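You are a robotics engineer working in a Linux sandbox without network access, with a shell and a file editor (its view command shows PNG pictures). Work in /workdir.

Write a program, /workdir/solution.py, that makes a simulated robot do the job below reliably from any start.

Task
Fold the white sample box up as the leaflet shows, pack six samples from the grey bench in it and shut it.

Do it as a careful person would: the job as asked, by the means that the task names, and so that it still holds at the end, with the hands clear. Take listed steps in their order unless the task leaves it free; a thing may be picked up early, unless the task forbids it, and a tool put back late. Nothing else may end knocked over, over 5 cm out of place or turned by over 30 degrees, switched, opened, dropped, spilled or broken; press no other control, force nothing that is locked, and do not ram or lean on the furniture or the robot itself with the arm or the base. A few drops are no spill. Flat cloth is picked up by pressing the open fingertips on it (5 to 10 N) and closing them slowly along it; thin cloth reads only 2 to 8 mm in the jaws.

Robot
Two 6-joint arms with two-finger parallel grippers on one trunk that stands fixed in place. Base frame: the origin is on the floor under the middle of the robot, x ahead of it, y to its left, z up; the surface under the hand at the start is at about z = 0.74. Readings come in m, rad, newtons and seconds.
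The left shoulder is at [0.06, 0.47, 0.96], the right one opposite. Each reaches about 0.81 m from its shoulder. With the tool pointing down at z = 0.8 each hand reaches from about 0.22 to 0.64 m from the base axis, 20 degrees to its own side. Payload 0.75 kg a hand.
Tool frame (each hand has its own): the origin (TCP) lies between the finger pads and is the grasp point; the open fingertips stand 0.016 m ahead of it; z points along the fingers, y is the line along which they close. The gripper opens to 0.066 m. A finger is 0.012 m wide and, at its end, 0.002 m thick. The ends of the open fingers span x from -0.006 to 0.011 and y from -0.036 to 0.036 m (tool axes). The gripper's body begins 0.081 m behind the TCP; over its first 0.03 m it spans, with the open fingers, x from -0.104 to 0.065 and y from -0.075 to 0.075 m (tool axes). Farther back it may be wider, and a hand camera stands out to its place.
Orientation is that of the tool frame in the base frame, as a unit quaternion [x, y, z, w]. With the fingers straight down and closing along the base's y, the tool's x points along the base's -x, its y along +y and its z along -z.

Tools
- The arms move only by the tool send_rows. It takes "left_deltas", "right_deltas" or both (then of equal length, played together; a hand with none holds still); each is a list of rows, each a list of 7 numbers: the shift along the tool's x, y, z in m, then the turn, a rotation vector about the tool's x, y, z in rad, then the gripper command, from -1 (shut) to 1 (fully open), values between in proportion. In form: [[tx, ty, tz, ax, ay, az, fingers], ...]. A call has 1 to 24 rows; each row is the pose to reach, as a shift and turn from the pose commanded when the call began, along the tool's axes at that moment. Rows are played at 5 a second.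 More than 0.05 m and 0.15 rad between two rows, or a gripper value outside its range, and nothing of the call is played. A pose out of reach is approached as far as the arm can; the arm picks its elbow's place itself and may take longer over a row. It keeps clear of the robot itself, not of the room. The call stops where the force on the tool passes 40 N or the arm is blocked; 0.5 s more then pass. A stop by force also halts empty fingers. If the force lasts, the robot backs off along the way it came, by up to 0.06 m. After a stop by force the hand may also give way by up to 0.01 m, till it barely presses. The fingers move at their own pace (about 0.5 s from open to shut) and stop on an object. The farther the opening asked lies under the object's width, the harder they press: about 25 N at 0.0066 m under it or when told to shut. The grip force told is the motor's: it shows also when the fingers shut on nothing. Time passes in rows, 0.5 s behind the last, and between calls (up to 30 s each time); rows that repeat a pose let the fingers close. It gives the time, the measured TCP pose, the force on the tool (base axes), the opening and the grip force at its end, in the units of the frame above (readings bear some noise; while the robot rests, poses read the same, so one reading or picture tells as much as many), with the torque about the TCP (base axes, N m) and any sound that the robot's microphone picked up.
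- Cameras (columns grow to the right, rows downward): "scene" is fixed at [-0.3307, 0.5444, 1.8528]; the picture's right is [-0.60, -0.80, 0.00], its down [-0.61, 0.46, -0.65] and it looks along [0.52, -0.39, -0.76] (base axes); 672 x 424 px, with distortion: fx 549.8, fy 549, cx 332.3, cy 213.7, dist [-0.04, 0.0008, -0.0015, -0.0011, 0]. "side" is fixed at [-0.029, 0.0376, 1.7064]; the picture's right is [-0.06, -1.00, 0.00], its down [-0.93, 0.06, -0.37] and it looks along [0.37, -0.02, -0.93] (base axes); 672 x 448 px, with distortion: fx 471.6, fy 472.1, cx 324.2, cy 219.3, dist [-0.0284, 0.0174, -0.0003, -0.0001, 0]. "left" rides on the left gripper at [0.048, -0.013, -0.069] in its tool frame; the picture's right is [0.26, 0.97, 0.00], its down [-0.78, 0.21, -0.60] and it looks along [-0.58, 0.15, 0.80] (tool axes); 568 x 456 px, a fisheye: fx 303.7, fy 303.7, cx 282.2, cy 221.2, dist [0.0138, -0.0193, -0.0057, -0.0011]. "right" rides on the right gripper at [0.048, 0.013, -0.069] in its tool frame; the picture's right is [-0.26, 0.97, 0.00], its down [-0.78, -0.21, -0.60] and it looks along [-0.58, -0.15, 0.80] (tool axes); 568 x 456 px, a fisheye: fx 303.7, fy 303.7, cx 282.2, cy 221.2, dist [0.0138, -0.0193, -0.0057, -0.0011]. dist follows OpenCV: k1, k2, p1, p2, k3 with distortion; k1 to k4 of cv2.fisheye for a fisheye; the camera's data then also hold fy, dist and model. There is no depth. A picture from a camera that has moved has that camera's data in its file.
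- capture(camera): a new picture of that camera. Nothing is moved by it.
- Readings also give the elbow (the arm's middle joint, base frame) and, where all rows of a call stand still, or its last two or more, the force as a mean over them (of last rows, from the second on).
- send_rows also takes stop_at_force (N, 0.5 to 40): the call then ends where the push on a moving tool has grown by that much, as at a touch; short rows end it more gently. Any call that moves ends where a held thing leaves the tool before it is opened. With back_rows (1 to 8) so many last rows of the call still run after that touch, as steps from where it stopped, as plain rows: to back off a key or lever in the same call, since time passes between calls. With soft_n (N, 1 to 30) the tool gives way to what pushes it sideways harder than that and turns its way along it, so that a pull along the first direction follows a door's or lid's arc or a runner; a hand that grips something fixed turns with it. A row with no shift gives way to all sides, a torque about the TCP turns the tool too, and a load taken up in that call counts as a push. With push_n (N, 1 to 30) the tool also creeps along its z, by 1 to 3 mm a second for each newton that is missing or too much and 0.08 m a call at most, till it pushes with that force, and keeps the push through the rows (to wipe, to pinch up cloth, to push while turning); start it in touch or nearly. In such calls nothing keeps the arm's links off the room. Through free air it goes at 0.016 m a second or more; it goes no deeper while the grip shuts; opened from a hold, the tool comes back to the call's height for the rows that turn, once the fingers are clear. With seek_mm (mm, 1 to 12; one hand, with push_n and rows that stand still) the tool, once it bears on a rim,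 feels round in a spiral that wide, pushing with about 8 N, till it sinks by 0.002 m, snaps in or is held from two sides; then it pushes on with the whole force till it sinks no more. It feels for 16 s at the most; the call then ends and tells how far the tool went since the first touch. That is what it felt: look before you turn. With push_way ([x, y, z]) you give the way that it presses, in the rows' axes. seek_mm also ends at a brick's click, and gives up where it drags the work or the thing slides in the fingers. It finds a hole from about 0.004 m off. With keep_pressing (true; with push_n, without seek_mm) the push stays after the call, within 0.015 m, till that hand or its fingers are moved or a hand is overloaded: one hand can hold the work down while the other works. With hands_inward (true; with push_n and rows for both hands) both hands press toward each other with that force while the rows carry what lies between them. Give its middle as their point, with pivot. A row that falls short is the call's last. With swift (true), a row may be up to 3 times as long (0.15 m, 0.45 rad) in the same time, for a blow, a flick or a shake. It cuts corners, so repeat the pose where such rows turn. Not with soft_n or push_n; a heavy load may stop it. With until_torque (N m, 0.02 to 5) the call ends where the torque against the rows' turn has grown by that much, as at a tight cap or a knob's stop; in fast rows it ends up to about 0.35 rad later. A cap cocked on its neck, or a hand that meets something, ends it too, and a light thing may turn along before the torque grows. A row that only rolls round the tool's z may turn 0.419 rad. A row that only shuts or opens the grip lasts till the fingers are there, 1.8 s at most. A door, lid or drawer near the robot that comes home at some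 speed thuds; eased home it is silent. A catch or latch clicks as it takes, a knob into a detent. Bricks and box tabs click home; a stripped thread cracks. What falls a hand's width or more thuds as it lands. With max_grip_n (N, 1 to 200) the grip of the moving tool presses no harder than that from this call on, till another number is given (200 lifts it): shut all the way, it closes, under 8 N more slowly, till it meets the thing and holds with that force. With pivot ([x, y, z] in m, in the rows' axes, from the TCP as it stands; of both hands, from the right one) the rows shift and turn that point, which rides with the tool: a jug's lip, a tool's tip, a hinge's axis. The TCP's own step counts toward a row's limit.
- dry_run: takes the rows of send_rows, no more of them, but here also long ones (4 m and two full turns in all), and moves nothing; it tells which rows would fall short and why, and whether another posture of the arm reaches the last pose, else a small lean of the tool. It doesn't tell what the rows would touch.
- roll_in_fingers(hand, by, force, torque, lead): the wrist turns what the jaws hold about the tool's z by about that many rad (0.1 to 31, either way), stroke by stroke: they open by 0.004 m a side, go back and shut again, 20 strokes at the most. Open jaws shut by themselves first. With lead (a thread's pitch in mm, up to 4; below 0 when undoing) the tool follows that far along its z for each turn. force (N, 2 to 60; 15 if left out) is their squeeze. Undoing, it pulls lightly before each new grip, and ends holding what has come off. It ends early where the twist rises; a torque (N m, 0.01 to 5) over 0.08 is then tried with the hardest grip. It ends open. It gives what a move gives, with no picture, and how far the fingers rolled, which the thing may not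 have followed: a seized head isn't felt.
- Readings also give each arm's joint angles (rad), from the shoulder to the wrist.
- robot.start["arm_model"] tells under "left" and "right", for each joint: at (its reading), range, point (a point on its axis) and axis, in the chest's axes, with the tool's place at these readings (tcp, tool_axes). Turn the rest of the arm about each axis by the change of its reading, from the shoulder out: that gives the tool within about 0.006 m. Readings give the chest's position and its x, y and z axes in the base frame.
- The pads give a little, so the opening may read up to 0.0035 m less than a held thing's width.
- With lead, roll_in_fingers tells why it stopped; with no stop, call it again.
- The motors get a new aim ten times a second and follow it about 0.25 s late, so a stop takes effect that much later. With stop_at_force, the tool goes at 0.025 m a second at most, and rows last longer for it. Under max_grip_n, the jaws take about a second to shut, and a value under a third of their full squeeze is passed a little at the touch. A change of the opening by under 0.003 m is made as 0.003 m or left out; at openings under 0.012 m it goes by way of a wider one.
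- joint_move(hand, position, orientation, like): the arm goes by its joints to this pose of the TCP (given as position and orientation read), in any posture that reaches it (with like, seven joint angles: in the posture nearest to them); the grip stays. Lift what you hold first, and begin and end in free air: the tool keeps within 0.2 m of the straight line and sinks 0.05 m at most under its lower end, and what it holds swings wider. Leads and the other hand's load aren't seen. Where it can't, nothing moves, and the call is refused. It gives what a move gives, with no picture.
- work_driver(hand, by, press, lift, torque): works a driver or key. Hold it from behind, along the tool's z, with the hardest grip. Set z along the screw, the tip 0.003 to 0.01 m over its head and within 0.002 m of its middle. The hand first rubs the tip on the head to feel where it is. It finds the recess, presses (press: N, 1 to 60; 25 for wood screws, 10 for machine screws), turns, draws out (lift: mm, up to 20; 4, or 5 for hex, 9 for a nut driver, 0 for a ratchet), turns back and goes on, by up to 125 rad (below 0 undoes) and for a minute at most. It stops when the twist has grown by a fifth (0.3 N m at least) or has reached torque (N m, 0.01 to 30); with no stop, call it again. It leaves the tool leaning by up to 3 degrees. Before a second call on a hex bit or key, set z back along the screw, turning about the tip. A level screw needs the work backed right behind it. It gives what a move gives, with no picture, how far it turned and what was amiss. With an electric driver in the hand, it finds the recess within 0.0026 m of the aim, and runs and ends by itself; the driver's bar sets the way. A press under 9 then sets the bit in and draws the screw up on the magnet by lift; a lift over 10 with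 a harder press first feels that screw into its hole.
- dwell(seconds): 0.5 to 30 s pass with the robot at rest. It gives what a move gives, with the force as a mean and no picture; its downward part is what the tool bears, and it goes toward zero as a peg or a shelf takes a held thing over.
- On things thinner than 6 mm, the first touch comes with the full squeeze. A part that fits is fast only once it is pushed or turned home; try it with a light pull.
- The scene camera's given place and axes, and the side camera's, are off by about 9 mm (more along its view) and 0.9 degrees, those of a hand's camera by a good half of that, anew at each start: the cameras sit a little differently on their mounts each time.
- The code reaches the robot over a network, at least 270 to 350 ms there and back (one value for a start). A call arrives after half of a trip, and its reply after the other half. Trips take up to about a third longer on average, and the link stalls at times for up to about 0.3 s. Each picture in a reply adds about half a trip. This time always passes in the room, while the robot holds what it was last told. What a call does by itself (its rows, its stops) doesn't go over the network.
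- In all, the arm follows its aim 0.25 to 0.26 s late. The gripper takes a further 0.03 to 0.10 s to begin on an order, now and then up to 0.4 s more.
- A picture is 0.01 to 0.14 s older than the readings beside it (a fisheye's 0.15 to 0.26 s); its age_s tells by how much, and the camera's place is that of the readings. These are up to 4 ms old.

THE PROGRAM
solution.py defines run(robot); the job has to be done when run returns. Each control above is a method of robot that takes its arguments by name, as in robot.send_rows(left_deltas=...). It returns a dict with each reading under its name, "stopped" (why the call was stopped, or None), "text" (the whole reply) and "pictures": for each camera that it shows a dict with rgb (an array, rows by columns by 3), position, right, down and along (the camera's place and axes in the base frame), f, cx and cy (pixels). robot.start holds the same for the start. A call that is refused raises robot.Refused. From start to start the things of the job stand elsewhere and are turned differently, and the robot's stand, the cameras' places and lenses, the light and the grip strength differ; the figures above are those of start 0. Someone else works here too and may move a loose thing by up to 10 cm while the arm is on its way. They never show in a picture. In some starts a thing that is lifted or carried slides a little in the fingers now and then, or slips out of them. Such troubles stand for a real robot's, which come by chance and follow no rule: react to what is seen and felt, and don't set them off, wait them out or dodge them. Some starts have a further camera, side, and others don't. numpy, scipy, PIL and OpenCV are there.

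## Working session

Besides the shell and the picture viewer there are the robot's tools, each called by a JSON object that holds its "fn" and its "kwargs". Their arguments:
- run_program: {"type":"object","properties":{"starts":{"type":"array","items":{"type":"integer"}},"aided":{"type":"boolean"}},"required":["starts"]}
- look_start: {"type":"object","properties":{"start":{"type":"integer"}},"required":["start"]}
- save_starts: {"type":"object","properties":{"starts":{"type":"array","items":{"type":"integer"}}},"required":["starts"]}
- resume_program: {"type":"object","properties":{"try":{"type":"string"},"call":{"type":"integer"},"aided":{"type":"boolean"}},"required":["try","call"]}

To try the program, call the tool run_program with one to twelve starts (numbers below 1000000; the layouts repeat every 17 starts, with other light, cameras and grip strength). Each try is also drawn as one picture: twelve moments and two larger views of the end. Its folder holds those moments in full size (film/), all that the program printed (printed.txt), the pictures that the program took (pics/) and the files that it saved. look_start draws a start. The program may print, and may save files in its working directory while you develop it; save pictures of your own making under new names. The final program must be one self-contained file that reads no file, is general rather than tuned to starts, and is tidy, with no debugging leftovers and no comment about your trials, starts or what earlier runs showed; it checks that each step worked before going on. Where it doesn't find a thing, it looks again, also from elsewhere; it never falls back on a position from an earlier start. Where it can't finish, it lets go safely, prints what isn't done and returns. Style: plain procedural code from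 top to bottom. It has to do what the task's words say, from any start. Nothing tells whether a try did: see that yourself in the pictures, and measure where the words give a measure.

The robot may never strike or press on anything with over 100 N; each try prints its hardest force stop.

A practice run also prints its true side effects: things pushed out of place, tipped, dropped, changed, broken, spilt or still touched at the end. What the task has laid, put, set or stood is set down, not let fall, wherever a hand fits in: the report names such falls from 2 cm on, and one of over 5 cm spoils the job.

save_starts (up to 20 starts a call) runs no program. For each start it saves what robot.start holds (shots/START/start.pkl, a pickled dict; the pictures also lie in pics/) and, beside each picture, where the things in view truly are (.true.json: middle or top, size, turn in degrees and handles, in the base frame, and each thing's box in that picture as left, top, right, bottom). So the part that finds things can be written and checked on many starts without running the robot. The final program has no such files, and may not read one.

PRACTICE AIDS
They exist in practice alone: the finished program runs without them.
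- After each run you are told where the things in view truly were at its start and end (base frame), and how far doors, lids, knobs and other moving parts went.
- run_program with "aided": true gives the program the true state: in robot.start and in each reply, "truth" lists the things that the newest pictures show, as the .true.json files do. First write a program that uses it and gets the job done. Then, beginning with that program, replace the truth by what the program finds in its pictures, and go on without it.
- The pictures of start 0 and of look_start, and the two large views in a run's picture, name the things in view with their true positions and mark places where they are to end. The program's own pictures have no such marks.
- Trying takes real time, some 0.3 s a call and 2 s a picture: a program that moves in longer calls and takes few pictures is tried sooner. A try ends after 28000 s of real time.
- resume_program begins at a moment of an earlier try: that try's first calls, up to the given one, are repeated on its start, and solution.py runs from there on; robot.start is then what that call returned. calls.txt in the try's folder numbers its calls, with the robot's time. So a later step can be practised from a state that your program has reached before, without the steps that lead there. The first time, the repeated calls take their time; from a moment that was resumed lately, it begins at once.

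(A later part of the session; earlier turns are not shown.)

```bash
cd /workdir && cat src/d_job.py
```

```text
# ---------------------------------------------------------------- looking

def look(camera):
    """Take a picture and bring the estimate into line with it."""
    pic = picture(camera)
    result = fit(pic, box_edges, card_step, (12, 8, 5, 3, 3), best_guess(pic))
    if result["good"].sum() > 30:
        accept(result)
    return pic


def on_box(x, y, z=0):
    return put(box_pose(), np.array([x, y, z]) * MM)


def box_way(x, y, z=0):
    return box_pose()[:3, :3] @ unit([x, y, z])


def own_side(hand):
    return np.sign(SHOULDER[hand][1])


def withdraw(hand):
    travel(hand, pose_at([0.33, 0.33 * own_side(hand), 0.98], -Z, Y))


def survey():
    """Find the blank, and learn from it where the hands and cameras truly are."""
    pics = [prepare(name, pic) for name, pic in S["robot"].start["pictures"].items()]
    for pic in pics:
        if pic["camera"] in HANDS:
            accept(fit(pic, finger_edges, finger_step, (20, 12, 6, 3, 3), noise=1))
    S["x"][SLOT["box"]] = [0, 0, 0, 0.4, 0.2, 0]
    search_box(pics, range(-60, 61, 4))
    for hand in HANDS:
        swing(hand, where(hand))
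    withdraw("right")
    for target, along, closing in (((0, 0), (0, 0, -1), Y), ((0, 30), (0, -0.3, -1), X), ((-20, 20), (0.4, 0, -1), X + Y), ((0, 0), (0, -0.2, -1), Y - X)):
        travel("left", view_pose("left", on_box(*target), 0.21, along, closing))
        look("left")
    withdraw("left")
    for along, closing in (((0.3, 0.6, -1), Y - X), ((0.2, 0.7, -1), Y), ((0.3, 0.4, -1), 0.3 * Y - X)):
        travel("right", view_pose("right", on_box(0, -110), 0.25, along, closing))
        look("right")


# ---------------------------------------------------------------- samples

BODY = np.array([(x, y, z) for z, xs, ys in ((-76, (-22, 22), (-75, 75)), (-69, (65,), (-25, 25)), (-85, (-104,), (-22, 22)))
                 for x in xs for y in ys]) * MM


def room_gap(T):
    """How far the hand's body keeps from the robot's platform and from the leaflet."""
    x, y, z = put(T, BODY).T
    return min(np.maximum(x - 0.18, z - 0.83).min(), np.maximum(0.585 + 0.55 * (z - BENCH) - x, -0.12 - y).min())


def reach_slack(hand, T):
    q = solve(hand, T, None)
    return slack(q) - 20 * np.linalg.norm(true_tool(hand, q)[:3, 3] - T[:3, 3])


def find_samples():
    """All six samples, from as many views as it takes."""
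    found = []
    for x, y in ((0.44, -0.12), (0.53, -0.33), (0.54, -0.06), (0.36, -0.08), (0.4, -0.33), (0.62, -0.2), (0.44, 0.02), (0.3, -0.2)):
        target = np.array([x, y, BENCH])
        outward = unit((target - SHOULDER["right"]) * [1, 1, 0])
        travel("right", view_pose("right", target, 0.3, -Z + 0.1 * outward, np.cross(Z, outward)), JAW)
        for T in samples_in(picture("right")):
            found = [F for F in found if np.linalg.norm(F[:3, 3] - T[:3, 3]) > 0.035] + [T]
        if len(found) == 6:
            return found
    raise Stuck(f"I see {len(found)} samples, not six")


def sample_grip(sample, others):
    """The handiest grip on a sample, as a pose in its frame; None if it is out of reach."""
    best, grip = 0, None
    for yaw in (0, 90, 180, 270):
        for lean in range(-30, 31, 10):
            for roll in (-8, 0, 8):
                R = turn(Z, yaw) @ turn(X, lean) @ turn(Y, roll)
                G = pose_at(Z * 0.008, -R[:, 2], R[:, 0])
                T = sample @ G
                fingers = put(T, [TIP + Y * 0.037, TIP - Y * 0.037])
                free = min([(abs(put(inv(O), fingers))[:, :2] - SAMPLE[:2] / 2).max(1).min() for O in others], default=1)
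                score = 100 - abs(lean) / 2 - 2 * abs(roll) - 20 * (yaw % 180 > 0) - 5000 * max(0, 0.01 - free) - 40 * (T[0, 0] > 0)
                if score > best and room_gap(T) > 0.015 and reach_slack("right", T) > 0.08:
                    best, grip = score, G
    return grip


def see_sample(sample):
    """The sample nearest to where this one was, in a new picture; None if there is none about."""
    seen = [T for T in samples_in(picture("right")) if np.linalg.norm(T[:3, 3] - sample[:3, 3]) < 0.03]
    if seen:
        return seen[0] if seen[0][:3, 0] @ sample[:3, 0] > 0 else seen[0] @ frame(turn(Z, 180))


def holding():
    return 0.038 < S["reply"]["right_width"] < 0.06 and S["reply"]["right_grasp_force"] > 5


def pick(sample, others):
    """Take a sample with the right hand. Gives the grip, or None if that failed."""
    grip = sample_grip(sample, others)
    if grip is None:
        towards = unit((SHOULDER["right"] - sample[:3, 3]) * [1, 1, 0])
        T = pose_at(sample[:3, 3] + Z * (SAMPLE[2] + 0.004), -towards - Z, np.cross(-towards, -Z))
        travel("right", shifted(T, Z * 0.015), 0.016)
        slide({"right": T}, frame(p=towards * 0.08), 7)
        return None
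    travel("right", shifted(sample @ grip, Z * 0.06), JAW, 0.07)
    sample = see_sample(sample)
    if sample is None:
        return None
    T = sample @ grip
    rows = [row(P) for P in between(meant("right"), shifted(T, Z * 0.025), 0.015) + between(shifted(T, Z * 0.025), T, 0.008)]
    play({"right": rows + [row(T)] + [row(T, 0)] * 4})
    if holding():
        return grip
    play({"right": [row(meant("right"), JAW)] * 2})


def set_down(T, height):
    """Carry the held sample to a tool pose and let go. False if it was lost on the way."""
    travel("right", shifted(T, Z * 0.012), height=height)
    held, width = holding(), S["reply"]["right_width"]
    if held:
        play({"right": [row(shifted(T, Z * 0.005)), row(T), row(T, force=-3 * Z), row(T, force=-3 * Z)] + [row(T, min(JAW, width + 0.01))] * 3})
    return held


def clear_bench():
    """Put the samples aside, so that the box can come to where both hands reach it."""
    samples = find_samples()
    spots = [frame(turn(Z, 0), [x, y, BENCH]) for y in (-0.375, -0.295) for x in (0.59, 0.51, 0.43, 0.35)]
    for _ in range(20):
        samples.sort(key=lambda T: np.linalg.norm(T[:3, 3] - [0.4, -0.35, BENCH]))
        todo = [T for T in samples if T[1, 3] > -0.28]
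        if not todo:
            return
        sample, others = todo[0], [T for T in samples if T is not todo[0]]
        grip = pick(sample, others)
        if grip is not None:
            places = [spot @ frame(turn(Z, yaw)) for spot in spots for yaw in (0, 180, 90, 270)
                      if all(np.linalg.norm(spot[:3, 3] - T[:3, 3]) > 0.072 for T in others)]
            place = next(P for P in places if reach_slack("right", P @ grip) > 0.1 and (P @ grip)[0, 0] < 0.5)
            if set_down(place @ grip, 0.045):
                samples = others + [place]
                continue
        samples = find_samples()
    raise Stuck("the samples could not be put aside")


# ---------------------------------------------------------------- holding and sliding the box

def slide(poses, motion, press):
    """Press fingertips on something, {hand: pose}, and carry them through a motion along the bench."""
    count = max(len(between(T, motion @ T, 0.012, 2.5)) for T in poses.values())
    paths = {}
    for hand, A in poses.items():
        B = motion @ A
        way = unit(B[:3, 3] - A[:3, 3])
        rows = [row(blend(meant(hand), A, t)) for t in (0.3, 0.55, 0.75, 0.9, 1)] + [row(A, force=-Z * press * k) for k in (0.5, 1, 1)]
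        rows += [row(blend(A, B, t), force=(0.4 * way - Z) * press) for t in np.linspace(0, 1, count + 1)[1:]]
        paths[hand] = rows + [row(B, force=-Z * press)] * 2 + [row(shifted(B, Z * up)) for up in (0, 0.01, 0.025)]
    play(paths)


def pin_pose(hand, x, y, lean, height=3):
    side = own_side(hand)
    return pose_at(on_box(x, y, height + 5 * np.sin(np.radians(lean))), turn(box_way(-side, 0), lean) @ -Z, box_way(side, 0))


def pin(hand, x, y, lean=30, press=18, height=3, opening=0.06, stalk=-1):
    """Hold the card down with both fingertips."""
    travel(hand, shifted(flipped(pin_pose(hand, x, y, lean, height), stalk * own_side(hand) * Y), Z * 0.02), opening)
    look(hand)
    T = flipped(pin_pose(hand, x, y, lean, height), stalk * own_side(hand) * Y)
    play({hand: [row(P) for P in between(meant(hand), T, 0.006)] + [row(T, force=-Z * press * k) for k in (0.3, 0.6, 1)]})
    S["pins"][hand] = S["aim"][hand], 2 * S["opening"][hand] / JAW - 1


def unpin(hand):
    del S["pins"][hand]
    T = meant(hand)
    play({hand: [row(T, force=-Z * 8), row(T)] + [row(shifted(T, Z * up)) for up in (0.008, 0.02)]})


def shift_box(hand, x, y):
    """Slide the box square to the robot, with its base's middle at x, y. Turning it takes both hands."""
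    for _ in range(6):
        travel(hand, shifted(pin_pose(hand, 0, 0, 20), Z * 0.04), JAW)
        look(hand)
        centre, askew = on_box(0, 0), abs(S["x"][SLOT["box"]][2]) > np.radians(2.5)
        if not askew and np.linalg.norm(centre[:2] - [x, y]) < 0.008:
            return
        if askew and centre[1] < 0.115:
            poses = {"left": pin_pose("left", 0, 190, 15), "right": pin_pose("right", 0, -10, 30)}
            for each, T in poses.items():
                travel(each, shifted(T, Z * 0.03), JAW)
            goal = frame(p=[x, y, BENCH])
        else:
            poses = {hand: pin_pose(hand, 0, 0, 20)}
            goal = frame(box_pose()[:3, :3], [min(x, centre[0]) if askew else x, y, BENCH])
        slide(poses, goal @ inv(box_pose()), 10)
        S["x"][SLOT["box"]] = [0, 0, rotvec(goal[:3, :3])[2], *goal[:2, 3], 0]
        forget_box(0.008, 3)
        for each in set(poses) - {hand}:
            withdraw(each)
    raise Stuck("the box would not slide")


# ---------------------------------------------------------------- flaps that lie flat

# name: the crease's point to work at, the way out to the free edge, the flap's depth
FLAPS = {"left side": ((-96.5, 40), (-1, 0), 45), "right side": ((96.5, 40), (1, 0), 45), "front wall": ((0, -81.5), (0, -1), 94),
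         "left lid wing": ((-92.5, 245), (-1, 0), 36.2), "right lid wing": ((92.5, 245), (1, 0), 36.2), "lid flap": ((40, 279.5), (0, 1), 36.1)}


def ray(out, degrees):
    """The direction that many degrees up and over from `out`."""
    return out * np.cos(np.radians(degrees)) + Z * np.sin(np.radians(degrees))


def set_fold(name, degrees, spread):
    S["x"][fold_slot(name)] = np.radians(degrees)
    loosen(fold_slot(name), np.radians(spread))


def rub_up(hand, name, hinge, top, back, stalk, lean=0, follow=0.6, grip=4):
    """Carry a flap's edge up about a crease by `top` degrees, and down again to `back`. True if it held.

    The jaws shut with little force, so that one fingertip bears steadily on the edge."""
    point, way, depth = FLAPS[name]
    width = 0.048

    def rub(angle, opening=0.0, lift=0.0, down=0.0):
        out, pivot, slope = box_way(*way), on_box(*hinge, 1.5), fold_angles()[name]
        tip = on_box(*point, 1.5) + (ray(out, slope) * depth + ray(out, slope - 90) * 1.5) * MM
        tip[2] = max(tip[2] - 0.008, BENCH + (0.1 + 5 * np.sin(np.radians(lean))) * MM) + lift * MM
        force = (ray(out, angle + 90) * min(angle / 12, 1) * 0.25 / ((tip - pivot) @ out) - ray(out, angle) * 5) * (opening == 0)
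        tip, R = put(about(pivot, np.cross(out, Z), angle), tip), turn(np.cross(out, Z), follow * angle)
        T = flipped(finger_at(tip, R @ turn(box_way(-own_side(hand), 0), lean) @ ray(out, 263), R @ -out, width), stalk)
        return row(T, opening, force - Z * down, tip)

    wide = width + 0.008
    travel(hand, *rub(0, wide, 30)[:2], height=0.06)
    look(hand)
    hover = rub(0, wide, 5)[0]
    move(hand, hover, step=0.01)
    settle(hand, hover)
    flat = fold_angles()[name] < 5
    play({hand: [rub(0, wide, 2), rub(0, wide)] + [rub(0, wide, down=2 * flat)] * 2})
    play({hand: [rub(0, down=2 * flat)] * 4}, max_grip_n=grip)
    if flat:
        play({hand: [rub(0, down=down) for down in (10, 20, 20)]})
    tell("pressed", hand)
    play({hand: [rub(0, down=down * flat) for down in (10, 4, 0)] + [rub(angle) for angle in np.linspace(0, top / 3, 7)[1:]]})
    tell("third", hand)
    if S["reply"][hand + "_width"] > 0.004:
        play({hand: [rub(angle) for angle in np.linspace(top / 3, top, 9)[1:]]})
    held = S["reply"][hand + "_width"] > 0.004
    tell(f"rub {top}", hand)
    if held:
        play({hand: [rub(angle) for angle in np.linspace(top, back, 10)[1:]]})
    T = meant(hand)
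    play({hand: [row(T, JAW)] * 3 + [row(shifted(T, Z * 0.02))]}, max_grip_n=200)
    tell("rest", hand)
    return held


def press_over(hand, name, stalk, top, press):
    """Push a started flap over with the inner face of one finger."""
    point, way, depth = FLAPS[name]
    opening = 0.05

    def push(angle, force=0.0, gap=0.0):
        out, origin = box_way(*way), on_box(*point, 1.5)
        reach = np.interp(angle, [70, 100], [min(12, depth * np.sin(np.radians(first)) - 0.5), 11])
        tip = origin + (ray(out, angle) * depth + ray(out, angle - 90) * 1.5 - ray(out, max(angle, 85)) * reach + out * gap) * MM
        T = flipped(finger_at(tip, ray(out, np.interp(angle, [30, 90], [262, 268])), -out, opening), stalk)
        return row(T, opening, ray(out, np.interp(angle, [15, 40, 60, 180], [175, 150, 155, 270])) * force, tip)

    first = fold_angles()[name]
    travel(hand, shifted(push(first, gap=5)[0], Z * 0.04), opening)
    look(hand)
    first = fold_angles()[name]
    rows = [row(P) for P in between(meant(hand), push(first, gap=5)[0], 0.01)] + [push(first, gap=5), push(first, gap=2)]
    play({hand: rows + [push(first, 3), push(first, 6)]})
    tell("touch", hand)
    play({hand: [push(angle, 7) for angle in np.arange(first, 90, 6)]})
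    tell("upright", hand)
    play({hand: [push(angle, 5) for angle in np.linspace(90, 135, 10)]})
    play({hand: [push(angle, np.interp(angle, [135, top], [5, press])) for angle in [*np.linspace(141, top, 6), top, top]]})
    tell(f"over {top}", hand)
    rest = 0.6 * (top - 13)
    play({hand: [push(angle, 5 * (angle - rest) / (top - rest)) for angle in np.linspace(top, rest - 10, 10)]})
    set_fold(name, rest, 8)
    forget_box(0.001, 0.5)
    move(hand, shifted(meant(hand), Z * 0.04), step=0.015)
    tell("rest", hand)


# ---------------------------------------------------------------- ears and the double front wall

# corners of the last 28 mm of a finger
FINGER = np.array([(3.5 + way * (5 + 0.34 * back), -thick, 16 - back) for back in (0, 28) for way in (-1, 1) for thick in (0.087 * back, 1.5 + 0.45 * back)]) * MM


def on_panel(name, point, **changes):
    """A point of the flat blank (mm) on this panel, and the panel's axes, with some folds at other angles."""
    T = panel_frames(box_pose(), dict(fold_angles(), **{key.replace("_", " "): angle for key, angle in changes.items()}))[name]
    return put(T, np.array(point) * MM), T[:3, :3]


def sweep_ear(hand, name, top=160, stalk=-1):
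    """Swing an ear in with one fingertip, low down, so that the side stays as it is."""
    across, along = (1 if "right" in name else -1), (1 if "back" in name else -1)
    opening, fingers = 0.05, turn(box_way(-own_side(hand), 0), 26) @ -Z

    def push(angle, force=0.0, gap=0.0):
        spot, axes = on_panel(name, (across * 110, along * 123, 0), **{name: angle})
        T = finger_at(spot, fingers, box_way(-across, 0), opening)
        corners = put(T, FINGER - Y * opening / 2)
        return row(flipped(shifted(T, -axes[:, 2] * (((corners - spot) @ axes[:, 2]).max() + gap)), stalk * own_side(hand) * Y), opening, axes[:, 2] * force)

    travel(hand, shifted(push(fold_angles()[name], gap=0.02)[0], Z * 0.045), opening)
    look(hand)
    first = fold_angles()[name]
    rows = [row(P) for P in between(meant(hand), push(first, gap=0.02)[0], 0.012)] + [push(first, gap=0.01)]
    play({hand: rows + [push(angle, 1.5) for angle in np.arange(first, 60, 8)]})
    tell(f"{name} 60", hand)
    play({hand: [push(angle, 1.5) for angle in np.linspace(60, top, 12)] + [push(top, 1.5)]})
    tell(f"{name} {top}", hand)
    play({hand: [push(angle) for angle in np.linspace(top, 85, 5)] + [row(shifted(push(75)[0], Z * up)) for up in (0.015, 0.04)]})
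    set_fold(name, 0.6 * (top - 13), 8)
    tell("rest", hand)


def roll_front(hand):
    """Raise the front wall and roll the inner wall over the ears with the leading finger, till the jaws pinch both."""
    out = box_way(0, -1)
    outside = on_box(0, -83.5) @ out

    def push(front, roll, force=0.0, gap=0.0, pinch=0.0):
        angle, top = front + roll, np.clip(roll - 13, roll / 2, 90)
        edge, axes = on_panel("inner wall", (0, -175.5, 0), front_wall=front, wall_top=top, inner_wall=roll - top)
        lean = np.interp(angle, [30, 90], [32, 0])
        slope = max(angle, 114 - lean)
        reach = min(0.01, (edge[2] - BENCH - 0.003) / max(0.1, np.sin(np.radians(min(slope, 90)))))
        tip = edge - ray(out, slope) * reach + out * gap - axes[:, 2] * np.interp(angle, [180, 240], [0.001, 0])
        opening = np.clip(outside - tip @ out + np.interp(angle, [150, 180, 210], [0.015, 0.006, 0]) - pinch, 0, JAW) * (angle > 130)
        T = flipped(finger_at(tip, ray(out, 270 - lean), out, opening), X)
        return row(T, opening, ray(out, 180 + front - np.interp(angle, [30, 90], [30, 0])) * force, tip)

    def along(*stops):
        return [push(*stop, 4) for a, b in zip(stops, stops[1:]) for stop in np.linspace(a, b, int(np.ptp([sum(a), sum(b)]) / 6) + 2)[1:]]

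    angles = fold_angles()
    front, roll = angles["front wall"], angles["wall top"] + angles["inner wall"]
    travel(hand, shifted(push(front, roll, gap=0.008)[0], Z * 0.03), 0)
    look(hand)
    angles = fold_angles()
    front, roll = angles["front wall"], angles["wall top"] + angles["inner wall"]
    rows = [row(P) for P in between(meant(hand), push(front, roll, gap=0.008)[0], 0.008)] + [push(front, roll, gap=gap) for gap in (0.008, 0.004, 0)]
    play({hand: rows + [push(front, roll, 4)] + along((front, roll), (35, 22))})
    tell("scooped", hand)
    play({hand: along((35, 22), (40, 60), (50, 85), (70, 85), (87, 85), (89, 110), (90, 135))})
    tell("rolled", hand)
    checkpoint("rolled")



def latch(hand):
    """Pinch the double wall together and tilt the hand, so that the tabs ride over the base into their slots."""
    out = box_way(0, -1)

    def pinch(width, tilt, height, opening=None, force=3):
        T = flipped(finger_at(on_box(0, -83.5, height), ray(out, 270 - tilt), -out, width * MM), X)
        return row(T, width * MM if opening is None else opening, -out * force)

    for _ in range(4):
        play({hand: [pinch(*p) for p in ((33, -2, 24), (31, -4, 19), (29, -6, 14), (28, -8, 10), (28, -8, 10))]})
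        play({hand: [pinch(width, tilt, 13, 0) for width, tilt in ((24, -8), (20, -8), (18, -8), (15, -4), (13, 0), (11, 4), (11, 4))]})
        tell("pinched", hand)
        if S["reply"][hand + "_width"] < 0.012:
            break
    play({hand: [pinch(11, tilt, 13, 0) for tilt in (0, -4, -8)] + [pinch(11, -4, 16, 0.025, 0)] * 3})
    move(hand, shifted(meant(hand), Z * 0.06), step=0.015)
    for name in ("front wall", "wall top", "inner wall", "left side", "right side", "left front ear", "right front ear"):
        set_fold(name, 90, 2)
    tell("latched", hand)
```

```bash
cd /workdir && cat exp.py src/x_dev.py build.sh res.py
```

```text
CHEAT = True


def folded(name, **changes):
    """The frame of a panel, with some folds at other angles."""
    return panel_frames(box_pose(), dict(fold_angles(), **{key.replace("_", " "): angle for key, angle in changes.items()}))[name]


def stages(*stops, step=5):
    """Even steps through a list of tuples of angles."""
    return [p for a, b in zip(stops, stops[1:]) for p in np.linspace(a, b, int(abs(np.subtract(b, a)).max() / step) + 2)[1:]]


def lid_push(wall, lid, s, force=0.0, gap=0.0, x=-20):
    spot, axes = on_panel("lid", (x, 126.5 + s, 0), back_wall=wall, lid=lid)
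    phi = wall + lid
    e = np.interp(phi, [60, 180], [35, 52])
    T = flipped(pose_at(spot, -ray(box_way(0, 1), e), box_way(1, 0)), -Y)
    T = shifted(T, -axes[:, 2] * (gap + 0.005 * abs(np.cos(np.radians(phi - e)))))
    return row(T, 0.05, axes[:, 2] * force)


def raise_lid():
    FLAPS["lid flap"] = ((-30, 279.5), (0, 1), 36.1)
    for _ in range(3):
        if rub_up("left", "lid flap", (0, 81.5), 58, 22, X, follow=0.45):
            break
    set_fold("back wall", 22, 5)
    checkpoint("lifted")
    T = lid_push(10, 0, 160)[0]
    travel("left", shifted(T, box_way(0, 0.8, 0.2) * 0.08), 0.05, height=0.17)
    tell("before")
    move("left", T, step=0.012)
    play({"left": [lid_push(*p, 2) for p in stages((10, 0, 160), (40, 0, 140), (70, 2, 115), (90, 8, 110), (90, 14, 110))]})
    tell("up", "left")
    play({"left": [lid_push(*p) for p in stages((90, 14, 110), (60, 0, 120), (28, 0, 165))]})
    move("left", shifted(meant("left"), box_way(0, 1) * 0.07))
    set_fold("back wall", 42, 5)
    set_fold("lid", 2, 3)
    tell("rest")


def bend_in_air(name, spot, along, stalk, stops):
    """Take a flap of the raised lid by its faces and carry it through (back wall, flap) angles."""
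    G = pose_at(np.array([*spot, 1.5]) * MM, along, Z * stalk)

    def grip(wall, angle, back=0.0):
        return folded(name, back_wall=wall, **{name: angle}) @ G @ frame(p=-Z * back)

    now = fold_angles()
    travel("left", grip(now["back wall"], now[name], 0.05), 0.05, height=0.22)
    look("left")
    now = fold_angles()
    first = now["back wall"], now[name]
    play({"left": [row(grip(*first, back)) for back in (0.05, 0.04, 0.03, 0.02, 0.01, 0, 0)] + [row(grip(*first), 0)] * 4})
    tell("gripped", "left")
    play({"left": [row(grip(*p)) for p in stages(first, *stops[:-1])]})
    tell("bent", "left")
    play({"left": [row(grip(*p)) for p in stages(*stops[-2:])] + [row(grip(*stops[-1]), 0.025)] * 3 + [row(grip(*stops[-1], back)) for back in (0.015, 0.03, 0.05)]})
    set_fold("back wall", stops[-1][0], 4)
    set_fold(name, stops[-1][1], 4)
    tell("rest", "left")


def experiment(robot):
    if FROM == "back":
        if "right" not in S["pins"]:
            S["pins"]["right"] = S["aim"]["right"], 2 * S["opening"]["right"] / JAW - 1
        for name in ("left back ear", "right back ear"):
            sweep_ear("left", name, 168, 1)
        checkpoint("ears")
    if FROM in ("back", "ears"):
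        raise_lid()
        checkpoint("raised")
    bend_in_air("left lid wing", (-117.5, 250), (0.24, -0.97, 0), A[0], ((42, 102), (42, 55)))
    bend_in_air("right lid wing", (117.5, 250), (-0.24, -0.97, 0), A[1], ((42, 102), (42, 55)))
    checkpoint("wings")
    bend_in_air("lid flap", (-30, 301), (0, -1, 0), A[2], ((28, 108), (42, 60)))
    travel("left", pose_at(on_box(-20, 330, 220), -Z, X))
    picture("scene")
    tell("end")


A = [-1, -1, -1]


def offline(robot):
    global FROM
    FROM = "ears"
    A[:] = map(int, sys.argv[3:6])
    S["x"][SLOT["box"]] = [0, 0, 0, float(sys.argv[6]), -0.055, 0]
    withdraw("left"); withdraw("right")
    for name in ("front wall", "wall top", "inner wall", "left side", "right side", "left front ear", "right front ear", "left back ear", "right back ear"):
        set_fold(name, 90, 2)
    pin("right", 0, -76, 0, 22, 48, stalk=1)
    S["fakehold"] = 1
    experiment(robot)


import pickle
np.set_printoptions(precision=1, suppress=True, linewidth=200)
LOG = []
RESUME = None
FROM = None
TR = {}
SHOWN = {}


def truth(reply=None):
    for t in (reply or S["reply"]).get("truth", []):
        if t["name"].startswith("white sample box"):
            TR[t["name"][17:] or "base"] = dict(t, clock=S["reply"]["clock"])
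    now = S["reply"]["clock"]
    if all(TR.get(n, {}).get("clock") == now for n in ("base", "lid")) and TR.get("back wall", {}).get("clock") != now:
        b = TR["base"]
        d = (np.array(TR["lid"]["pivot"]) - b["centre"]) @ turn(Z, b["yaw"])
        TR["back wall"] = dict(now=np.degrees(np.arctan2(d[2], d[1] - 0.0815)), clock=now)
    return TR


def true_angles():
    return {n: t["now"] for n, t in truth().items() if "now" in t}


def tell(label, hand=None, names=()):
    if OFFLINE:
        return OFFLINE(label)
    t = truth()
    if "base" not in t:
        return print(f"{S['reply']['clock']:.0f}s {label}")
    b = t["base"]
    s = f"{S['reply']['clock']:.0f}s {label}: box {b['centre'][0]*1000:.0f},{b['centre'][1]*1000:.0f},{b['yaw']:.0f}" + (f" t{b['tilt']}" if b["tilt"] else "") + " " + " ".join(
        "".join(w[0] for w in n.split()) + ("" if v["clock"] == S["reply"]["clock"] else "?") + f"={v['now']:.0f}" for n, v in t.items() if "now" in v and (abs(v["now"] - SHOWN.get(n, 0)) > 1.4 or n in names) and not SHOWN.update({n: v["now"]}))
    fmt = lambda v, d=1: ",".join(f"{x:.{d}f}" for x in v)
    for h in ([hand] if isinstance(hand, str) else hand or []):
        B = inv(box_pose())
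        s += f" |{h[0]} {fmt(put(B @ where(h), TIP) * 1000, 0)} lag {fmt((put(B @ where(h), TIP) - put(B @ meant(h), TIP)) * 1000)} w{S['reply'][h + '_width'] * 1000:.1f} g{S['reply'][h + '_grasp_force']:.0f} F{fmt(np.array(S['reply'][h + '_force']) @ B[:3, :3].T, 0)}"
    print(s)


_note = note
def note(reply):
    _note(reply)
    for line in reply["text"].split("\n"):
        if line and not line.startswith(("left_", "right_", "chest", "clock", "left joints", "right joints", "stops so far")):
            print("   ##", line[:200])
    if ABORT and (reply["stopped"] and "left the tool" not in reply["stopped"] or any("out of reach" in k for k in reply)):
        tell("STOP", HANDS)
        raise RuntimeError("stop")
    LOG.append(dict(r={k: v for k, v in reply.items() if k != "pictures"}, q=dict(S["q"]), aim=dict(S["aim"]), goal=dict(S["goal"])))
    return reply


_picture = picture
def picture(name):
    reply = S["robot"].capture(camera=name)
    truth(reply)
    if CHEAT:
        b = TR.get("base")
        if b and any(t["name"] == "white sample box" for t in reply["truth"]):
            e = S["x"][SLOT["box"]]
            if abs(e[3:5] - b["centre"][:2]).max() > 0.0012 or abs(np.degrees(e[2]) - b["yaw"]) > 0.8:
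                e[2:5] = np.radians(b["yaw"]), *b["centre"][:2]
            i = np.arange(116, 119)
            S["P"][i] = 0; S["P"][:, i] = 0; S["P"][i, i] = np.square([0.005, 0.0005, 0.0005])
        for n, a in true_angles().items():
            if n in FOLDS:
                i = fold_slot(n)
                if any(t["name"] == "white sample box " + n for t in reply["truth"]) or TR[n]["clock"] == S["reply"]["clock"]:
                    S["x"][i] = np.radians(a); S["P"][i] = 0; S["P"][:, i] = 0; S["P"][i, i] = 1e-4
    pic = prepare(name, reply["pictures"][name])
    LOG.append(dict(pic={k: v for k, v in pic.items() if k != "grey"}, x=S["x"].copy(), P=S["P"].copy(), truth=reply.get("truth"), mount=S["mount"], clock=S["reply"]["clock"]))
    return pic


def dump():
    pickle.dump(LOG, open("log.pkl", "wb"))


def cheat(*names):
    for n, a in true_angles().items():
        if n in FOLDS and (n in names or not names) and TR[n]["clock"] == S["reply"]["clock"]:
            S["x"][fold_slot(n)] = np.radians(a)


_look = look
def look(camera):
    pic = _look(camera)
    t = truth().get("base")
    if t and not OFFLINE:
        e = S["x"][SLOT["box"]]
        f = fold_angles()
        bad = " ".join("".join(w[0] for w in n.split()) + f"{f[n]:.0f}/{v:.0f}" for n, v in true_angles().items() if n in f and abs(f[n] - v) > 3)
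        d = (e[3:5] - t["centre"][:2]) * 1000
        if bad or abs(d).max() > 2.5 or VERBOSE:
            print(f"   look {camera} err {d[0]:.0f},{d[1]:.0f},{np.degrees(e[2]) - t['yaw']:.1f} {bad}")
        if abs(d).max() > 12 and ABORT:
            raise RuntimeError("look error")
    return pic


OFFLINE = VERBOSE = CHEAT = False
ABORT = True


class Counting:
    def __init__(self, robot):
        self.robot, self.start, self.Refused = robot, robot.start, robot.Refused

    def __getattr__(self, name):
        def call(**kw):
            CALLS[0] += 1
            return getattr(self.robot, name)(**kw)
        return call


CALLS = [0]
CKPT = {}


def checkpoint(label):
    CKPT[label] = (CALLS[0], pickle.dumps({k: v for k, v in S.items() if k != "robot"}), pickle.dumps(TR))
    print("ckpt", label, CALLS[0])


def restore(robot):
    import base64, zlib
    CALLS[0], state, tr = pickle.loads(zlib.decompress(base64.b64decode(RESUME)))
    S.update(pickle.loads(state), robot=robot)
    TR.update(pickle.loads(tr))
    S.setdefault('pins', {}); S.setdefault('adrift', set(HANDS))


def run(robot):
    robot = Counting(robot)
    try:
        if RESUME:
            restore(robot)
        experiment(robot)
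    finally:
        checkpoint('end')
        dump()
        pickle.dump(CKPT, open("ckpt.pkl", "wb"))


CENTRES = np.array([(.417,.175),(.374,.135),(.465,.236),(.448,.249),(.448,.206),(.485,.177),(.41,.166),(.389,.145),(.353,.279),(.435,.215),(.404,.239),(.48,.226),(.533,.207),(.498,.181),(.397,.266),(.396,.194),(.404,.22)])


def layout(robot):
    return int(np.linalg.norm(CENTRES - truth(robot.start)["base"]["centre"][:2], axis=1).argmin())


def two_tips(a, b, xdir):
    y = unit(b - a)
    return pose_at((a + b) / 2, np.cross(xdir, y), y), np.linalg.norm(b - a)


def tip_on(hand, panel, out):
    """Trailing fingertip's inner corner in the panel's flat frame (true angles)."""
    a = dict(fold_angles(), **{n: v for n, v in true_angles().items() if n in FOLDS})
    T, w = where(hand), S["reply"][hand + "_width"]
    p = max((put(T, TIP + Y * k * w / 2) for k in (-1, 1)), key=lambda p: p @ out)
    return put(inv(panel_frames(box_pose(), a)[panel]), p) * 1000, (p[2] - BENCH) * 1000
#!/bin/bash
cd /workdir; cat src/[a-w]*_*.py src/x_dev.py ${1:-exp.py} > solution.py; python3 -m py_compile solution.py
# python3 res.py RUN START LABEL : build solution.py that resumes from that checkpoint
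import sys,glob,pickle,base64,zlib,subprocess
subprocess.run(['./build.sh']+sys.argv[4:])
d=glob.glob(f'runs/{int(sys.argv[1]):03d}_start{sys.argv[2]}')[0]
c=pickle.load(open(d+'/ckpt.pkl','rb'))[sys.argv[3]]
st=pickle.loads(c[1]); st['reply']={k:v for k,v in st['reply'].items() if k!='pictures'}
c=(c[0],pickle.dumps(st),c[2])
open('solution.py','a').write(f'\n\nRESUME = "{base64.b64encode(zlib.compress(pickle.dumps(c))).decode()}"\nFROM = "{sys.argv[3]}"\n')
print('try',d[5:],'call',c[0])
```

```bash
cd /workdir && cat src/b_see.py src/bb_find.py off.py
```

```text
# ---------------------------------------------------------------- cameras

def given_pose(pic):
    axes = np.array([pic["right"], pic["down"], pic["along"]]).T
    return frame(Rotation.from_matrix(axes).as_matrix(), pic["position"])


def project(pic, eye, points):
    """Pixels of base-frame points; NaN outside the lens's field."""
    c, k = put(inv(eye), points), pic["dist"]
    r = np.hypot(c[..., 0], c[..., 1]) + 1e-12
    angle = np.arctan2(r, c[..., 2])
    if pic["model"] == "fisheye":
        scale = np.where(angle < 1.03, angle * np.polyval([k[3], k[2], k[1], k[0], 1], angle ** 2) / r, np.nan)
        x, y = c[..., 0] * scale, c[..., 1] * scale
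    else:
        depth = np.where(angle < 0.95, c[..., 2], np.nan)
        a, b = c[..., 0] / depth, c[..., 1] / depth
        r2 = a * a + b * b
        scale = np.polyval([k[4], k[1], k[0], 1], r2)
        x = a * scale + 2 * k[2] * a * b + k[3] * (r2 + 2 * a * a)
        y = b * scale + k[2] * (r2 + 2 * b * b) + 2 * k[3] * a * b
    return np.stack([pic["f"] * x + pic["cx"], pic["fy"] * y + pic["cy"]], -1)


def pixel_slopes(pic, eye, points):
    """Pixels of points, and their change per metre along each base axis."""
    pixels = project(pic, eye, points)
    return pixels, np.stack([project(pic, eye, points + 1e-5 * a) - pixels for a in np.eye(3)], -1) / 1e-5


def sample(image, pixels):
    return ndimage.map_coordinates(image, np.nan_to_num(pixels[..., ::-1], nan=-9).T, order=1, cval=np.nan).T


# ---------------------------------------------------------------- one estimate of arms, cameras and box

SLOT = {"left": slice(0, 48), "right": slice(48, 96), "scene": slice(96, 102), "side": slice(102, 108),
        "jitter": slice(108, 114), "box": slice(114, 120), "folds": slice(120, 134)}
FINGER_EDGES = np.array([[[8.7, 0.1, 16], [13.6, 10.5, -8.2]], [[-1.7, 0, 16], [6.6, 0.1, 16]],
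                         [[-19.9, 5.3, -37.2], [-1.7, 0, 16]]]) * MM


def begin_estimate():
    arm = np.tile(np.r_[np.full(3, 0.006), np.full(3, 0.0012)], (8, 1))
    arm[:6, :3] += 0.04 * np.array(AXES)
    arm[0] += [0.008, 0.008, 0, 0.003, 0.003, 0.003]
    arm[7] = [0.008] * 3 + [0.0035] * 3
    fixed = [0.015] * 3 + [0.01] * 3
    spread = np.r_[arm.ravel(), arm.ravel(), fixed, fixed, np.zeros(6), 1e-4, 1e-4, 0.05, 0.02, 0.02, 1e-4, np.full(14, 0.002)]
    S["x"], S["P"] = np.zeros(len(spread)), np.diag(spread ** 2)


def loosen(index, spread):
    """Let some entries of the estimate have changed by about this much."""
    index = np.atleast_1d(np.arange(len(S["x"]))[index])
    S["P"][index, index] += np.square(spread)


def fold_slot(name):
    return SLOT["folds"].start + FOLDS.index(name)


def box_pose(x=None):
    e = (S["x"] if x is None else x)[SLOT["box"]]
    return frame(spin(Z * e[2]) @ spin([e[0], e[1], 0]), e[3:] + BENCH * Z)


def fold_angles(x=None):
    return dict(zip(FOLDS, np.degrees((S["x"] if x is None else x)[SLOT["folds"]])))


def true_tool(hand, q):
    return chain(hand, q, S["x"][SLOT[hand]])[-1]


def eye_of(pic, x):
    """The camera's true pose, and how each entry of the estimate moves it."""
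    name, motion = pic["camera"], np.zeros((6, len(x)))
    e = x[SLOT[name]]
    if name in HANDS:
        frames = chain(name, pic["joints"], e)
        frames.append(frames[-1] @ S["mount"][name] @ small(e[42:]))
    else:
        frames = [given_pose(pic) @ small(e)]
    motion[:, SLOT[name]] = np.hstack([twists(T) for T in frames])
    motion[:, SLOT["jitter"]] = twists(frames[-1])
    return frames[-1] @ small(x[SLOT["jitter"]]), motion


def prepare(name, pic):
    pic = dict(pic, camera=name, grey=cv2.GaussianBlur(pic["rgb"].min(2).astype(np.float32), (0, 0), 0.7))
    pic["white"] = np.percentile(pic["grey"], 98)
    if name in HANDS:
        pic["joints"] = joints_for(name, given_pose(pic) @ inv(S["mount"][name]), S["q"][name])
        pic["width"] = S["reply"][name + "_width"]
    return pic


def find_steps(pic, pixels, normals, reach, fits):
    """Along each normal, the offset of the strongest fall in brightness that `fits` (inner, outer level)."""
    offsets = np.arange(-np.max(reach) - 3, np.max(reach) + 3.01, 0.5)
    grey = sample(pic["grey"], pixels[:, None] + offsets[None, :, None] * normals[:, None]) / pic["white"]
    offsets = offsets[6:-6]
    fall = np.nan_to_num(grey[:, 4:-8] - grey[:, 8:-4])
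    peaks = np.where(fits(grey[:, :-12], grey[:, 12:]) & (fall >= np.roll(fall, 1, 1)) & (fall > np.roll(fall, -1, 1)), fall, 0)
    peaks[:, [0, -1]] = 0
    peaks *= np.clip(1.0 - 0.6 * (offsets / np.reshape(reach, (-1, 1))) ** 2, 0, 1) * (abs(offsets) <= np.reshape(reach, (-1, 1)))
    k, i = peaks.argmax(1).clip(1, len(offsets) - 2), np.arange(len(pixels))
    a, b, c = fall[i, k - 1], fall[i, k], fall[i, k + 1]
    return offsets[k] + np.clip(0.25 * (a - c) / (a - 2 * b + c - 1e-9), -0.5, 0.5), peaks[i, k] > 0.04


def box_edges(pic, x):
    """The box's outline against the bench as the estimate x has it: pixels, normals, and their slopes by x."""
    eye, eye_motion = eye_of(pic, x)
    frames = panel_frames(box_pose(x), fold_angles(x))
    T = np.array([frames[name] for name in NAMES])[RIM_PANEL]
    points = np.einsum("nij,nj->ni", T[:, :3, :3], RIM_PLACE) + T[:, :3, 3]
    outward, face = np.einsum("nij,nj->ni", T[:, :3, :3], RIM_NORMAL), T[:, :3, 2]
    sight = points - eye[:3, 3]
    across = unit(np.cross(sight, np.cross(outward, face)))
    across *= np.sign((across * outward).sum(1))[:, None]
    points = points + face * CARD / 2 * np.sign((across * face).sum(1))[:, None]
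    distance = np.linalg.norm(sight, axis=1)
    beside = unit(points + across * np.maximum(3.5 * distance / pic["f"], 0.002)[:, None] - eye[:3, 3])
    keep = np.isinf(first_hit(frames, eye[:3, 3], beside)[0]) & np.isinf(first_hit(frames, eye[:3, 3], unit(points + across * 0.0008 - eye[:3, 3]))[0])
    pixels, slopes = pixel_slopes(pic, eye, points)
    height, width = pic["grey"].shape
    keep &= (pixels > 4).all(1) & (pixels < [width - 5, height - 5]).all(1)
    points, pixels, slopes, panel = points[keep], pixels[keep], slopes[keep], RIM_PANEL[keep]
    along = np.einsum("nij,nj->ni", slopes, np.cross(outward, face)[keep])
    normals = unit(along[:, ::-1] * [1, -1])
    normals *= np.sign(np.einsum("ni,nij,nj->n", normals, slopes, across[keep]))[:, None]
    pull = np.einsum("ni,nij->nj", normals, slopes)
    wrench = np.c_[np.cross(points, pull), pull]
    J = -wrench @ eye_motion
    J[:, SLOT["box"]] = wrench @ np.c_[twists(frames["base"])[:, :3], twists(np.eye(4))[:, 3:]]
    for j, name in enumerate(FOLDS):
        point, axis = crease(name)
        axis = frames[name][:3, :3] @ axis
        J[:, fold_slot(name)] = wrench @ np.r_[axis, np.cross(put(frames[name], point), axis)] * CARRIES[panel, j]
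    return pixels, normals, J, panel


def card_step(inner, outer):
    return (inner > 0.45) & (outer < 0.8 * inner) & (outer > 0.13)


def finger_edges(pic, x):
    """The outline of a hand's own fingertips in its camera."""
    name = pic["camera"]
    eye = S["mount"][name] @ small(x[SLOT[name]][42:])
    points, ways = [], []
    for side in (-1, 1):
        for (a, b), count in zip(FINGER_EDGES if pic["width"] > 0.01 else FINGER_EDGES[:1], (12, 5, 12)):
            for t in np.linspace(0.15, 0.9, count):
                points.append((a + (b - a) * t + Y * pic["width"] / 2) * [1, side, 1])
                ways.append((b - a) * [1, side, 1] * side)
    points = np.array(points)
    pixels, slopes = pixel_slopes(pic, eye, points)
    normals = unit(np.einsum("nij,nj->ni", slopes, ways)[:, ::-1] * [-1, 1])
    pull = np.einsum("ni,nij->nj", normals, slopes)
    J = np.zeros((len(points), len(x)))
    J[:, SLOT[name].stop - 6:SLOT[name].stop] = -np.c_[np.cross(points, pull), pull] @ twists(eye)
    return pixels, normals, J, np.zeros(len(points), int)


def finger_step(inner, outer):
    return (outer < 0.4) & (inner > 1.6 * outer)


def fit(pic, edges, fits, reaches, guess=None, noise=0.8):
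    """Match model edges with the picture, from coarse to fine. Gives the new estimate and what matched."""
    prior, P = S["x"].copy(), S["P"].copy()
    jitter = SLOT["jitter"]
    prior[jitter], P[jitter], P[:, jitter] = 0, 0, 0
    P[jitter, jitter] = np.diag(np.square([0.0015] * 3 + [0.0004] * 3))
    x = prior.copy() if guess is None else guess.copy()
    for reach in reaches:
        pixels, normals, J, panel = edges(pic, x)
        if len(pixels) < 8:
            return dict(x=prior, P=P, panel=panel, good=np.zeros(len(panel), bool), pixels=pixels)
        miss, found = find_steps(pic, pixels, normals, reach, fits)
        new = x
        for _ in range(4):
            weight = found / (1 + ((miss - J @ (new - x)) / (reach / (2 if new is x else 5))) ** 2) / max(noise, reach / 5) ** 2
            gain = np.linalg.solve(np.eye(len(x)) + P @ (J.T * weight) @ J, P)
            new = prior + gain @ (J.T @ (weight * (miss + J @ (x - prior))))
        good = found & (abs(miss - J @ (new - x)) < 1.2)
        x = new
    return dict(x=x, P=(gain + gain.T) / 2, panel=panel, good=good, pixels=pixels)


def accept(result):
    S["x"], S["P"] = result["x"], result["P"]


def felt(hand, point, height):
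    """Learn from a touch that this point of the tool is that high over the bench."""
    frames = chain(hand, S["q"][hand], S["x"][SLOT[hand]])
    at, J = put(frames[-1], point), np.zeros(len(S["x"]))
    J[SLOT[hand].start:SLOT[hand].stop - 6] = np.r_[np.cross(at, Z), Z] @ np.hstack([twists(T) for T in frames])
    gain = S["P"] @ J / (J @ S["P"] @ J + 0.0001 ** 2)
    S["x"], S["P"] = S["x"] + gain * (BENCH + height - at[2]), S["P"] - np.outer(gain, J @ S["P"])


def best_guess(pic, tries=1500):
    """Among estimates drawn from the uncertainty, the one whose outline best parts white from dark."""
    pixels, normals, J, _ = box_edges(pic, S["x"])
    if len(pixels) < 8:
        return S["x"]
    white = cv2.GaussianBlur(np.clip((pic["grey"] / pic["white"] - 0.45) / 0.25, 0, 1), (0, 0), 2)
    values, vectors = np.linalg.eigh(S["P"])
    draws = vectors * np.sqrt(values.clip(0)) @ np.random.default_rng(0).normal(size=(len(values), tries))
    best = np.zeros(len(values))
    for scale in (1, 0.5, 0.25, 0.1):
        steps = best[:, None] + draws * scale * np.linspace(0, 1.2, tries)
        at = pixels[::2, None] + normals[::2, None] * (J[::2] @ steps)[..., None]
        edge = normals[::2, None] * 4
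        best = steps[:, np.nansum(sample(white, at - edge) - sample(white, at + edge), 0).argmax()]
    return S["x"] + best


# ---------------------------------------------------------------- finding things

CELL = 0.002
GRID = np.stack(np.meshgrid(np.arange(0.05, 0.85, CELL), np.arange(-0.55, 0.75, CELL), indexing="ij"), -1)
SAMPLE = np.array([0.046, 0.056, 0.018])


def from_above(pic, image, height=0.0, coarse=1):
    """An image of this camera laid out on a level plane over the bench; zero where it isn't seen."""
    grid = GRID[::coarse, ::coarse]
    pixels = project(pic, eye_of(pic, S["x"])[0], np.dstack([grid, np.full(grid.shape[:2], BENCH + height)]))
    return cv2.remap(image.astype(np.float32), np.nan_to_num(pixels, nan=-9).astype(np.float32), None, cv2.INTER_LINEAR)


def search_box(pics, yaws):
    """Put the box where its shape covers most white and least grey in these pictures."""
    levels = [from_above(pic, np.interp(pic["grey"] / pic["white"], [0.15, 0.28, 0.5, 0.68], [0, -1, -1, 1]), coarse=3) for pic in pics]
    centre, best = box_pose()[:3, 3], (-np.inf,)
    for yaw in yaws:
        frames, score = panel_frames(frame(turn(Z, yaw), centre), fold_angles()), 0
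        for pic, level in zip(pics, levels):
            eye, shape = given_pose(pic)[:3, 3], np.zeros((141, 141), np.float32)
            for name in NAMES:
                corners = put(frames[name], np.c_[np.array(PANELS[name][3]) * MM, np.zeros(len(PANELS[name][3]))])
                shadow = eye + (corners - eye) * ((BENCH - eye[2]) / np.minimum(corners[:, 2:] - eye[2], -0.02))
                cv2.fillPoly(shape, [np.round((shadow - centre)[:, 1::-1] / (3 * CELL) + 70).astype(np.int32)], 1)
            ring = cv2.dilate(shape, np.ones((9, 9))) - shape
            score = score + cv2.filter2D(level, -1, shape - ring, borderType=cv2.BORDER_CONSTANT)
        score[GRID[::3, ::3, 0] > 0.63] = -np.inf
        cell = np.unravel_index(score.argmax(), score.shape)
        best = max(best, (score[cell], yaw, *GRID[::3, ::3][cell]))
    S["x"][SLOT["box"]] = [0, 0, np.radians(best[1]), best[2], best[3], 0]
    forget_box(0.015, 3)


def forget_box(shift, degrees):
    """The box may have slid and turned by about this much."""
    loosen(SLOT["box"], [0, 0, np.radians(degrees), shift, shift, 0])


def wood_in(pic):
    """How much each pixel looks like wood rather than bench, card or robot, from 0 to 1."""
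    colour = cv2.GaussianBlur(pic["rgb"].astype(np.float32), (0, 0), 0.8) + 8
    warmth = np.log(colour[..., 0] / colour[..., 2])
    lit = (pic["grey"] > 0.25 * pic["white"]) & (warmth < np.percentile(warmth, 70))
    return np.clip((warmth - np.median(warmth[lit]) - 0.2) / 0.2, 0, 1) * np.clip((colour[..., 0] - 26) / 8, 0, 1)


def samples_in(pic):
    """The labelled wooden blocks in a picture, as frames on the bench with x across their short side."""
    wood, area = wood_in(pic), np.s_[50:330, 30:400]
    top, foot = from_above(pic, wood, SAMPLE[2])[area], from_above(pic, wood)[area]
    bright = from_above(pic, pic["grey"], SAMPLE[2])[area]
    pale = np.clip((bright / (cv2.medianBlur(bright.astype(np.uint8), 61) + 10.0) - 0.9) / 0.5, 0, 1).astype(np.float32) * (1 - top)
    offsets = np.moveaxis(np.mgrid[-23:24, -23:24], 0, -1) * CELL
    best, yaws = np.zeros(top.shape), np.zeros(top.shape)
    for yaw in range(0, 360, 5):
        across, along = np.moveaxis(offsets @ turn(Z, yaw)[:2, :2], -1, 0)
        outside = np.maximum(abs(across) - SAMPLE[0] / 2, abs(along) - SAMPLE[1] / 2)
        body, label, ring = (np.float32(mask / mask.sum()) for mask in (
            (outside < 0) & (along < 0.008), (abs(across) < 0.018) & (abs(along - 0.0165) < 0.006), (outside > 0) & (outside < 0.008)))
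        score = cv2.filter2D(top, -1, body - 0.3 * label) - 1.3 * cv2.filter2D(np.minimum(top, foot), -1, ring)
        score *= np.sqrt(np.clip(cv2.filter2D(pale, -1, label - ring) / 0.6, 0, 1))
        yaws[score > best], best = yaw, np.maximum(best, score)
    best[(GRID[area][..., 0] > 0.64) & (GRID[area][..., 1] > -0.12)] = 0
    found = []
    while best.max() > 0.72:
        cell = np.unravel_index(best.argmax(), best.shape)
        found.append(frame(turn(Z, yaws[cell]), [*GRID[area][cell], BENCH]))
        best[np.linalg.norm(GRID[area] - GRID[area][cell], axis=2) < 0.052] = 0
    return found
# offline kinematic check: python3 off.py  (runs offline(robot) of exp.py against a perfectly tracking fake robot)
import glob,pickle,sys
from scipy.spatial import cKDTree
exec(''.join(open(f).read() for f in sorted(glob.glob('src/[a-x]*_*.py')))+open(sys.argv[1] if len(sys.argv)>1 else 'exp.py').read())
def boxpts(x,y,z,d=10):
    g=[np.linspace(a,b,max(2,int((b-a)/d)+1)) for a,b in (x,y,z)]
    return np.stack(np.meshgrid(*g),-1).reshape(-1,3)
BODYP=np.r_[boxpts((-22,22),(-75,75),(-103,-76)),boxpts((-104,-60),(-22,22),(-125,-85)),boxpts((-60,30),(-30,30),(-200,-103),15),boxpts((38,65),(-22,22),(-80,-59))]*MM
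def fingers(w):
    P=[]
    for z in np.linspace(8,-76,15):
        d=16-z; hx=min(28,5+d*0.34); t=min(28,1.5+d*0.45)
        P+=[(3.5*(d<30)+sx*hx,s*(w*500+y),z) for s in(-1,1) for sx in(-1,0,1) for y in (d*0.087,t)]
    return np.array(P)*MM
W={}; QUIET=len(sys.argv)<3
class Fake:
    Refused=Exception
    def __init__(s):
        s.start=pickle.load(open('shots/7/start.pkl','rb')); s.n=0; s.t=0
    def reply(s):
        r={'stopped':None,'text':'','clock':s.t}
        for h in HANDS:
            q=S['goal'][h]; r[h+'_joint angles']=np.insert(q,2,0); r[h+'_position']=told(h,q)[:3,3]; r[h+'_width']=max(S['opening'][h],0.045 if S.get('fakehold') else 0); r[h+'_grasp_force']=20
        return r
    def send_rows(s,**k):
        for h in HANDS:
            rows=k.get(h+'_deltas')
            if rows:
                s.t+=len(rows)*.2+.9; prev=np.eye(4)
                for r in rows:
                    T=frame(spin(r[3:6]),r[:3]); d=inv(prev)@T; prev=T
                    if np.linalg.norm(d[:3,3])>.05 or np.linalg.norm(rotvec(d[:3,:3]))>.15: print('!!! STEP',h,np.linalg.norm(d[:3,3]),np.linalg.norm(rotvec(d[:3,:3])))
        return s.reply()
    def joint_move(s,**k): return s.reply()
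    def dwell(s,**k): return s.reply()
def low(k,v,extra=''):
    if v<W.get(k,(9,))[0]: W[k]=(v,extra)
def cloud(h,T,w): return put(T,np.r_[BODYP,fingers(w)])
_play=play
def play(paths,**o):
    for h,path in paths.items():
        oh=HANDS[h=='left']; tree=cKDTree(cloud(oh,meant(oh),S['opening'][oh])); w=S['opening'][h]; q=S['goal'][h]
        fr=panel_frames(box_pose(),fold_angles())
        bp=cKDTree(np.concatenate([put(fr[n],RIM_PLACE[RIM_PANEL==i]) for i,n in enumerate(NAMES)]))
        for T,op,wr in path:
            w=w if op is None else op; q=solve(h,T,q); qq=q+GIVE*SIGN[h]*[wr@twists(F)[:,:3]@ax for F,ax in zip(chain(h,q),AXES)]; j=np.minimum(qq-LOW,HIGH-qq)
            low('slack',j.min(),f'{h[0]}{j.argmin()+1}'); low('pitch',abs(q[4]),h[0]); low('miss',-np.linalg.norm(true_tool(h,q)[:3,3]-T[:3,3]),h[0])
            B=put(T,BODYP); low('bench',B[:,2].min()-BENCH,h[0]); low('room',room_gap(T),h[0]); low('hands',tree.query(cloud(h,T,w))[0].min()); low('box',bp.query(B)[0].min(),h[0]); low('fing',bp.query(put(T,fingers(w)[36:]))[0].min(),h[0])
    return _play(paths,**o)
_travel=travel
def travel(*a,**k):
    OFFLINE('..',True); _travel(*a,**k); OFFLINE('travel',True)
def OFFLINE(label,quiet=False):
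    if QUIET and W and W['slack'][0]>0.15 and W['hands'][0]>0.02 and min(W[k][0] for k in ('bench','room','box'))>0.012 and W['fing'][0]>0.003 and W['miss'][0]>-0.001: W.clear()
    if W: print(f"{S['robot'].t:4.0f} {label:12s}",' '.join(f"{k} {v*(1 if k in('slack','pitch') else 1000):.{2 if k in('slack','pitch') else 0}f}{e}" for k,(v,e) in W.items()))
    W.clear()
checkpoint=picture=look=lambda c:None
settle=lambda *a,**k:None
r=Fake(); begin(r)
for h in HANDS: S['aim'][h]=told(h,S['q'][h])
offline(r)
```

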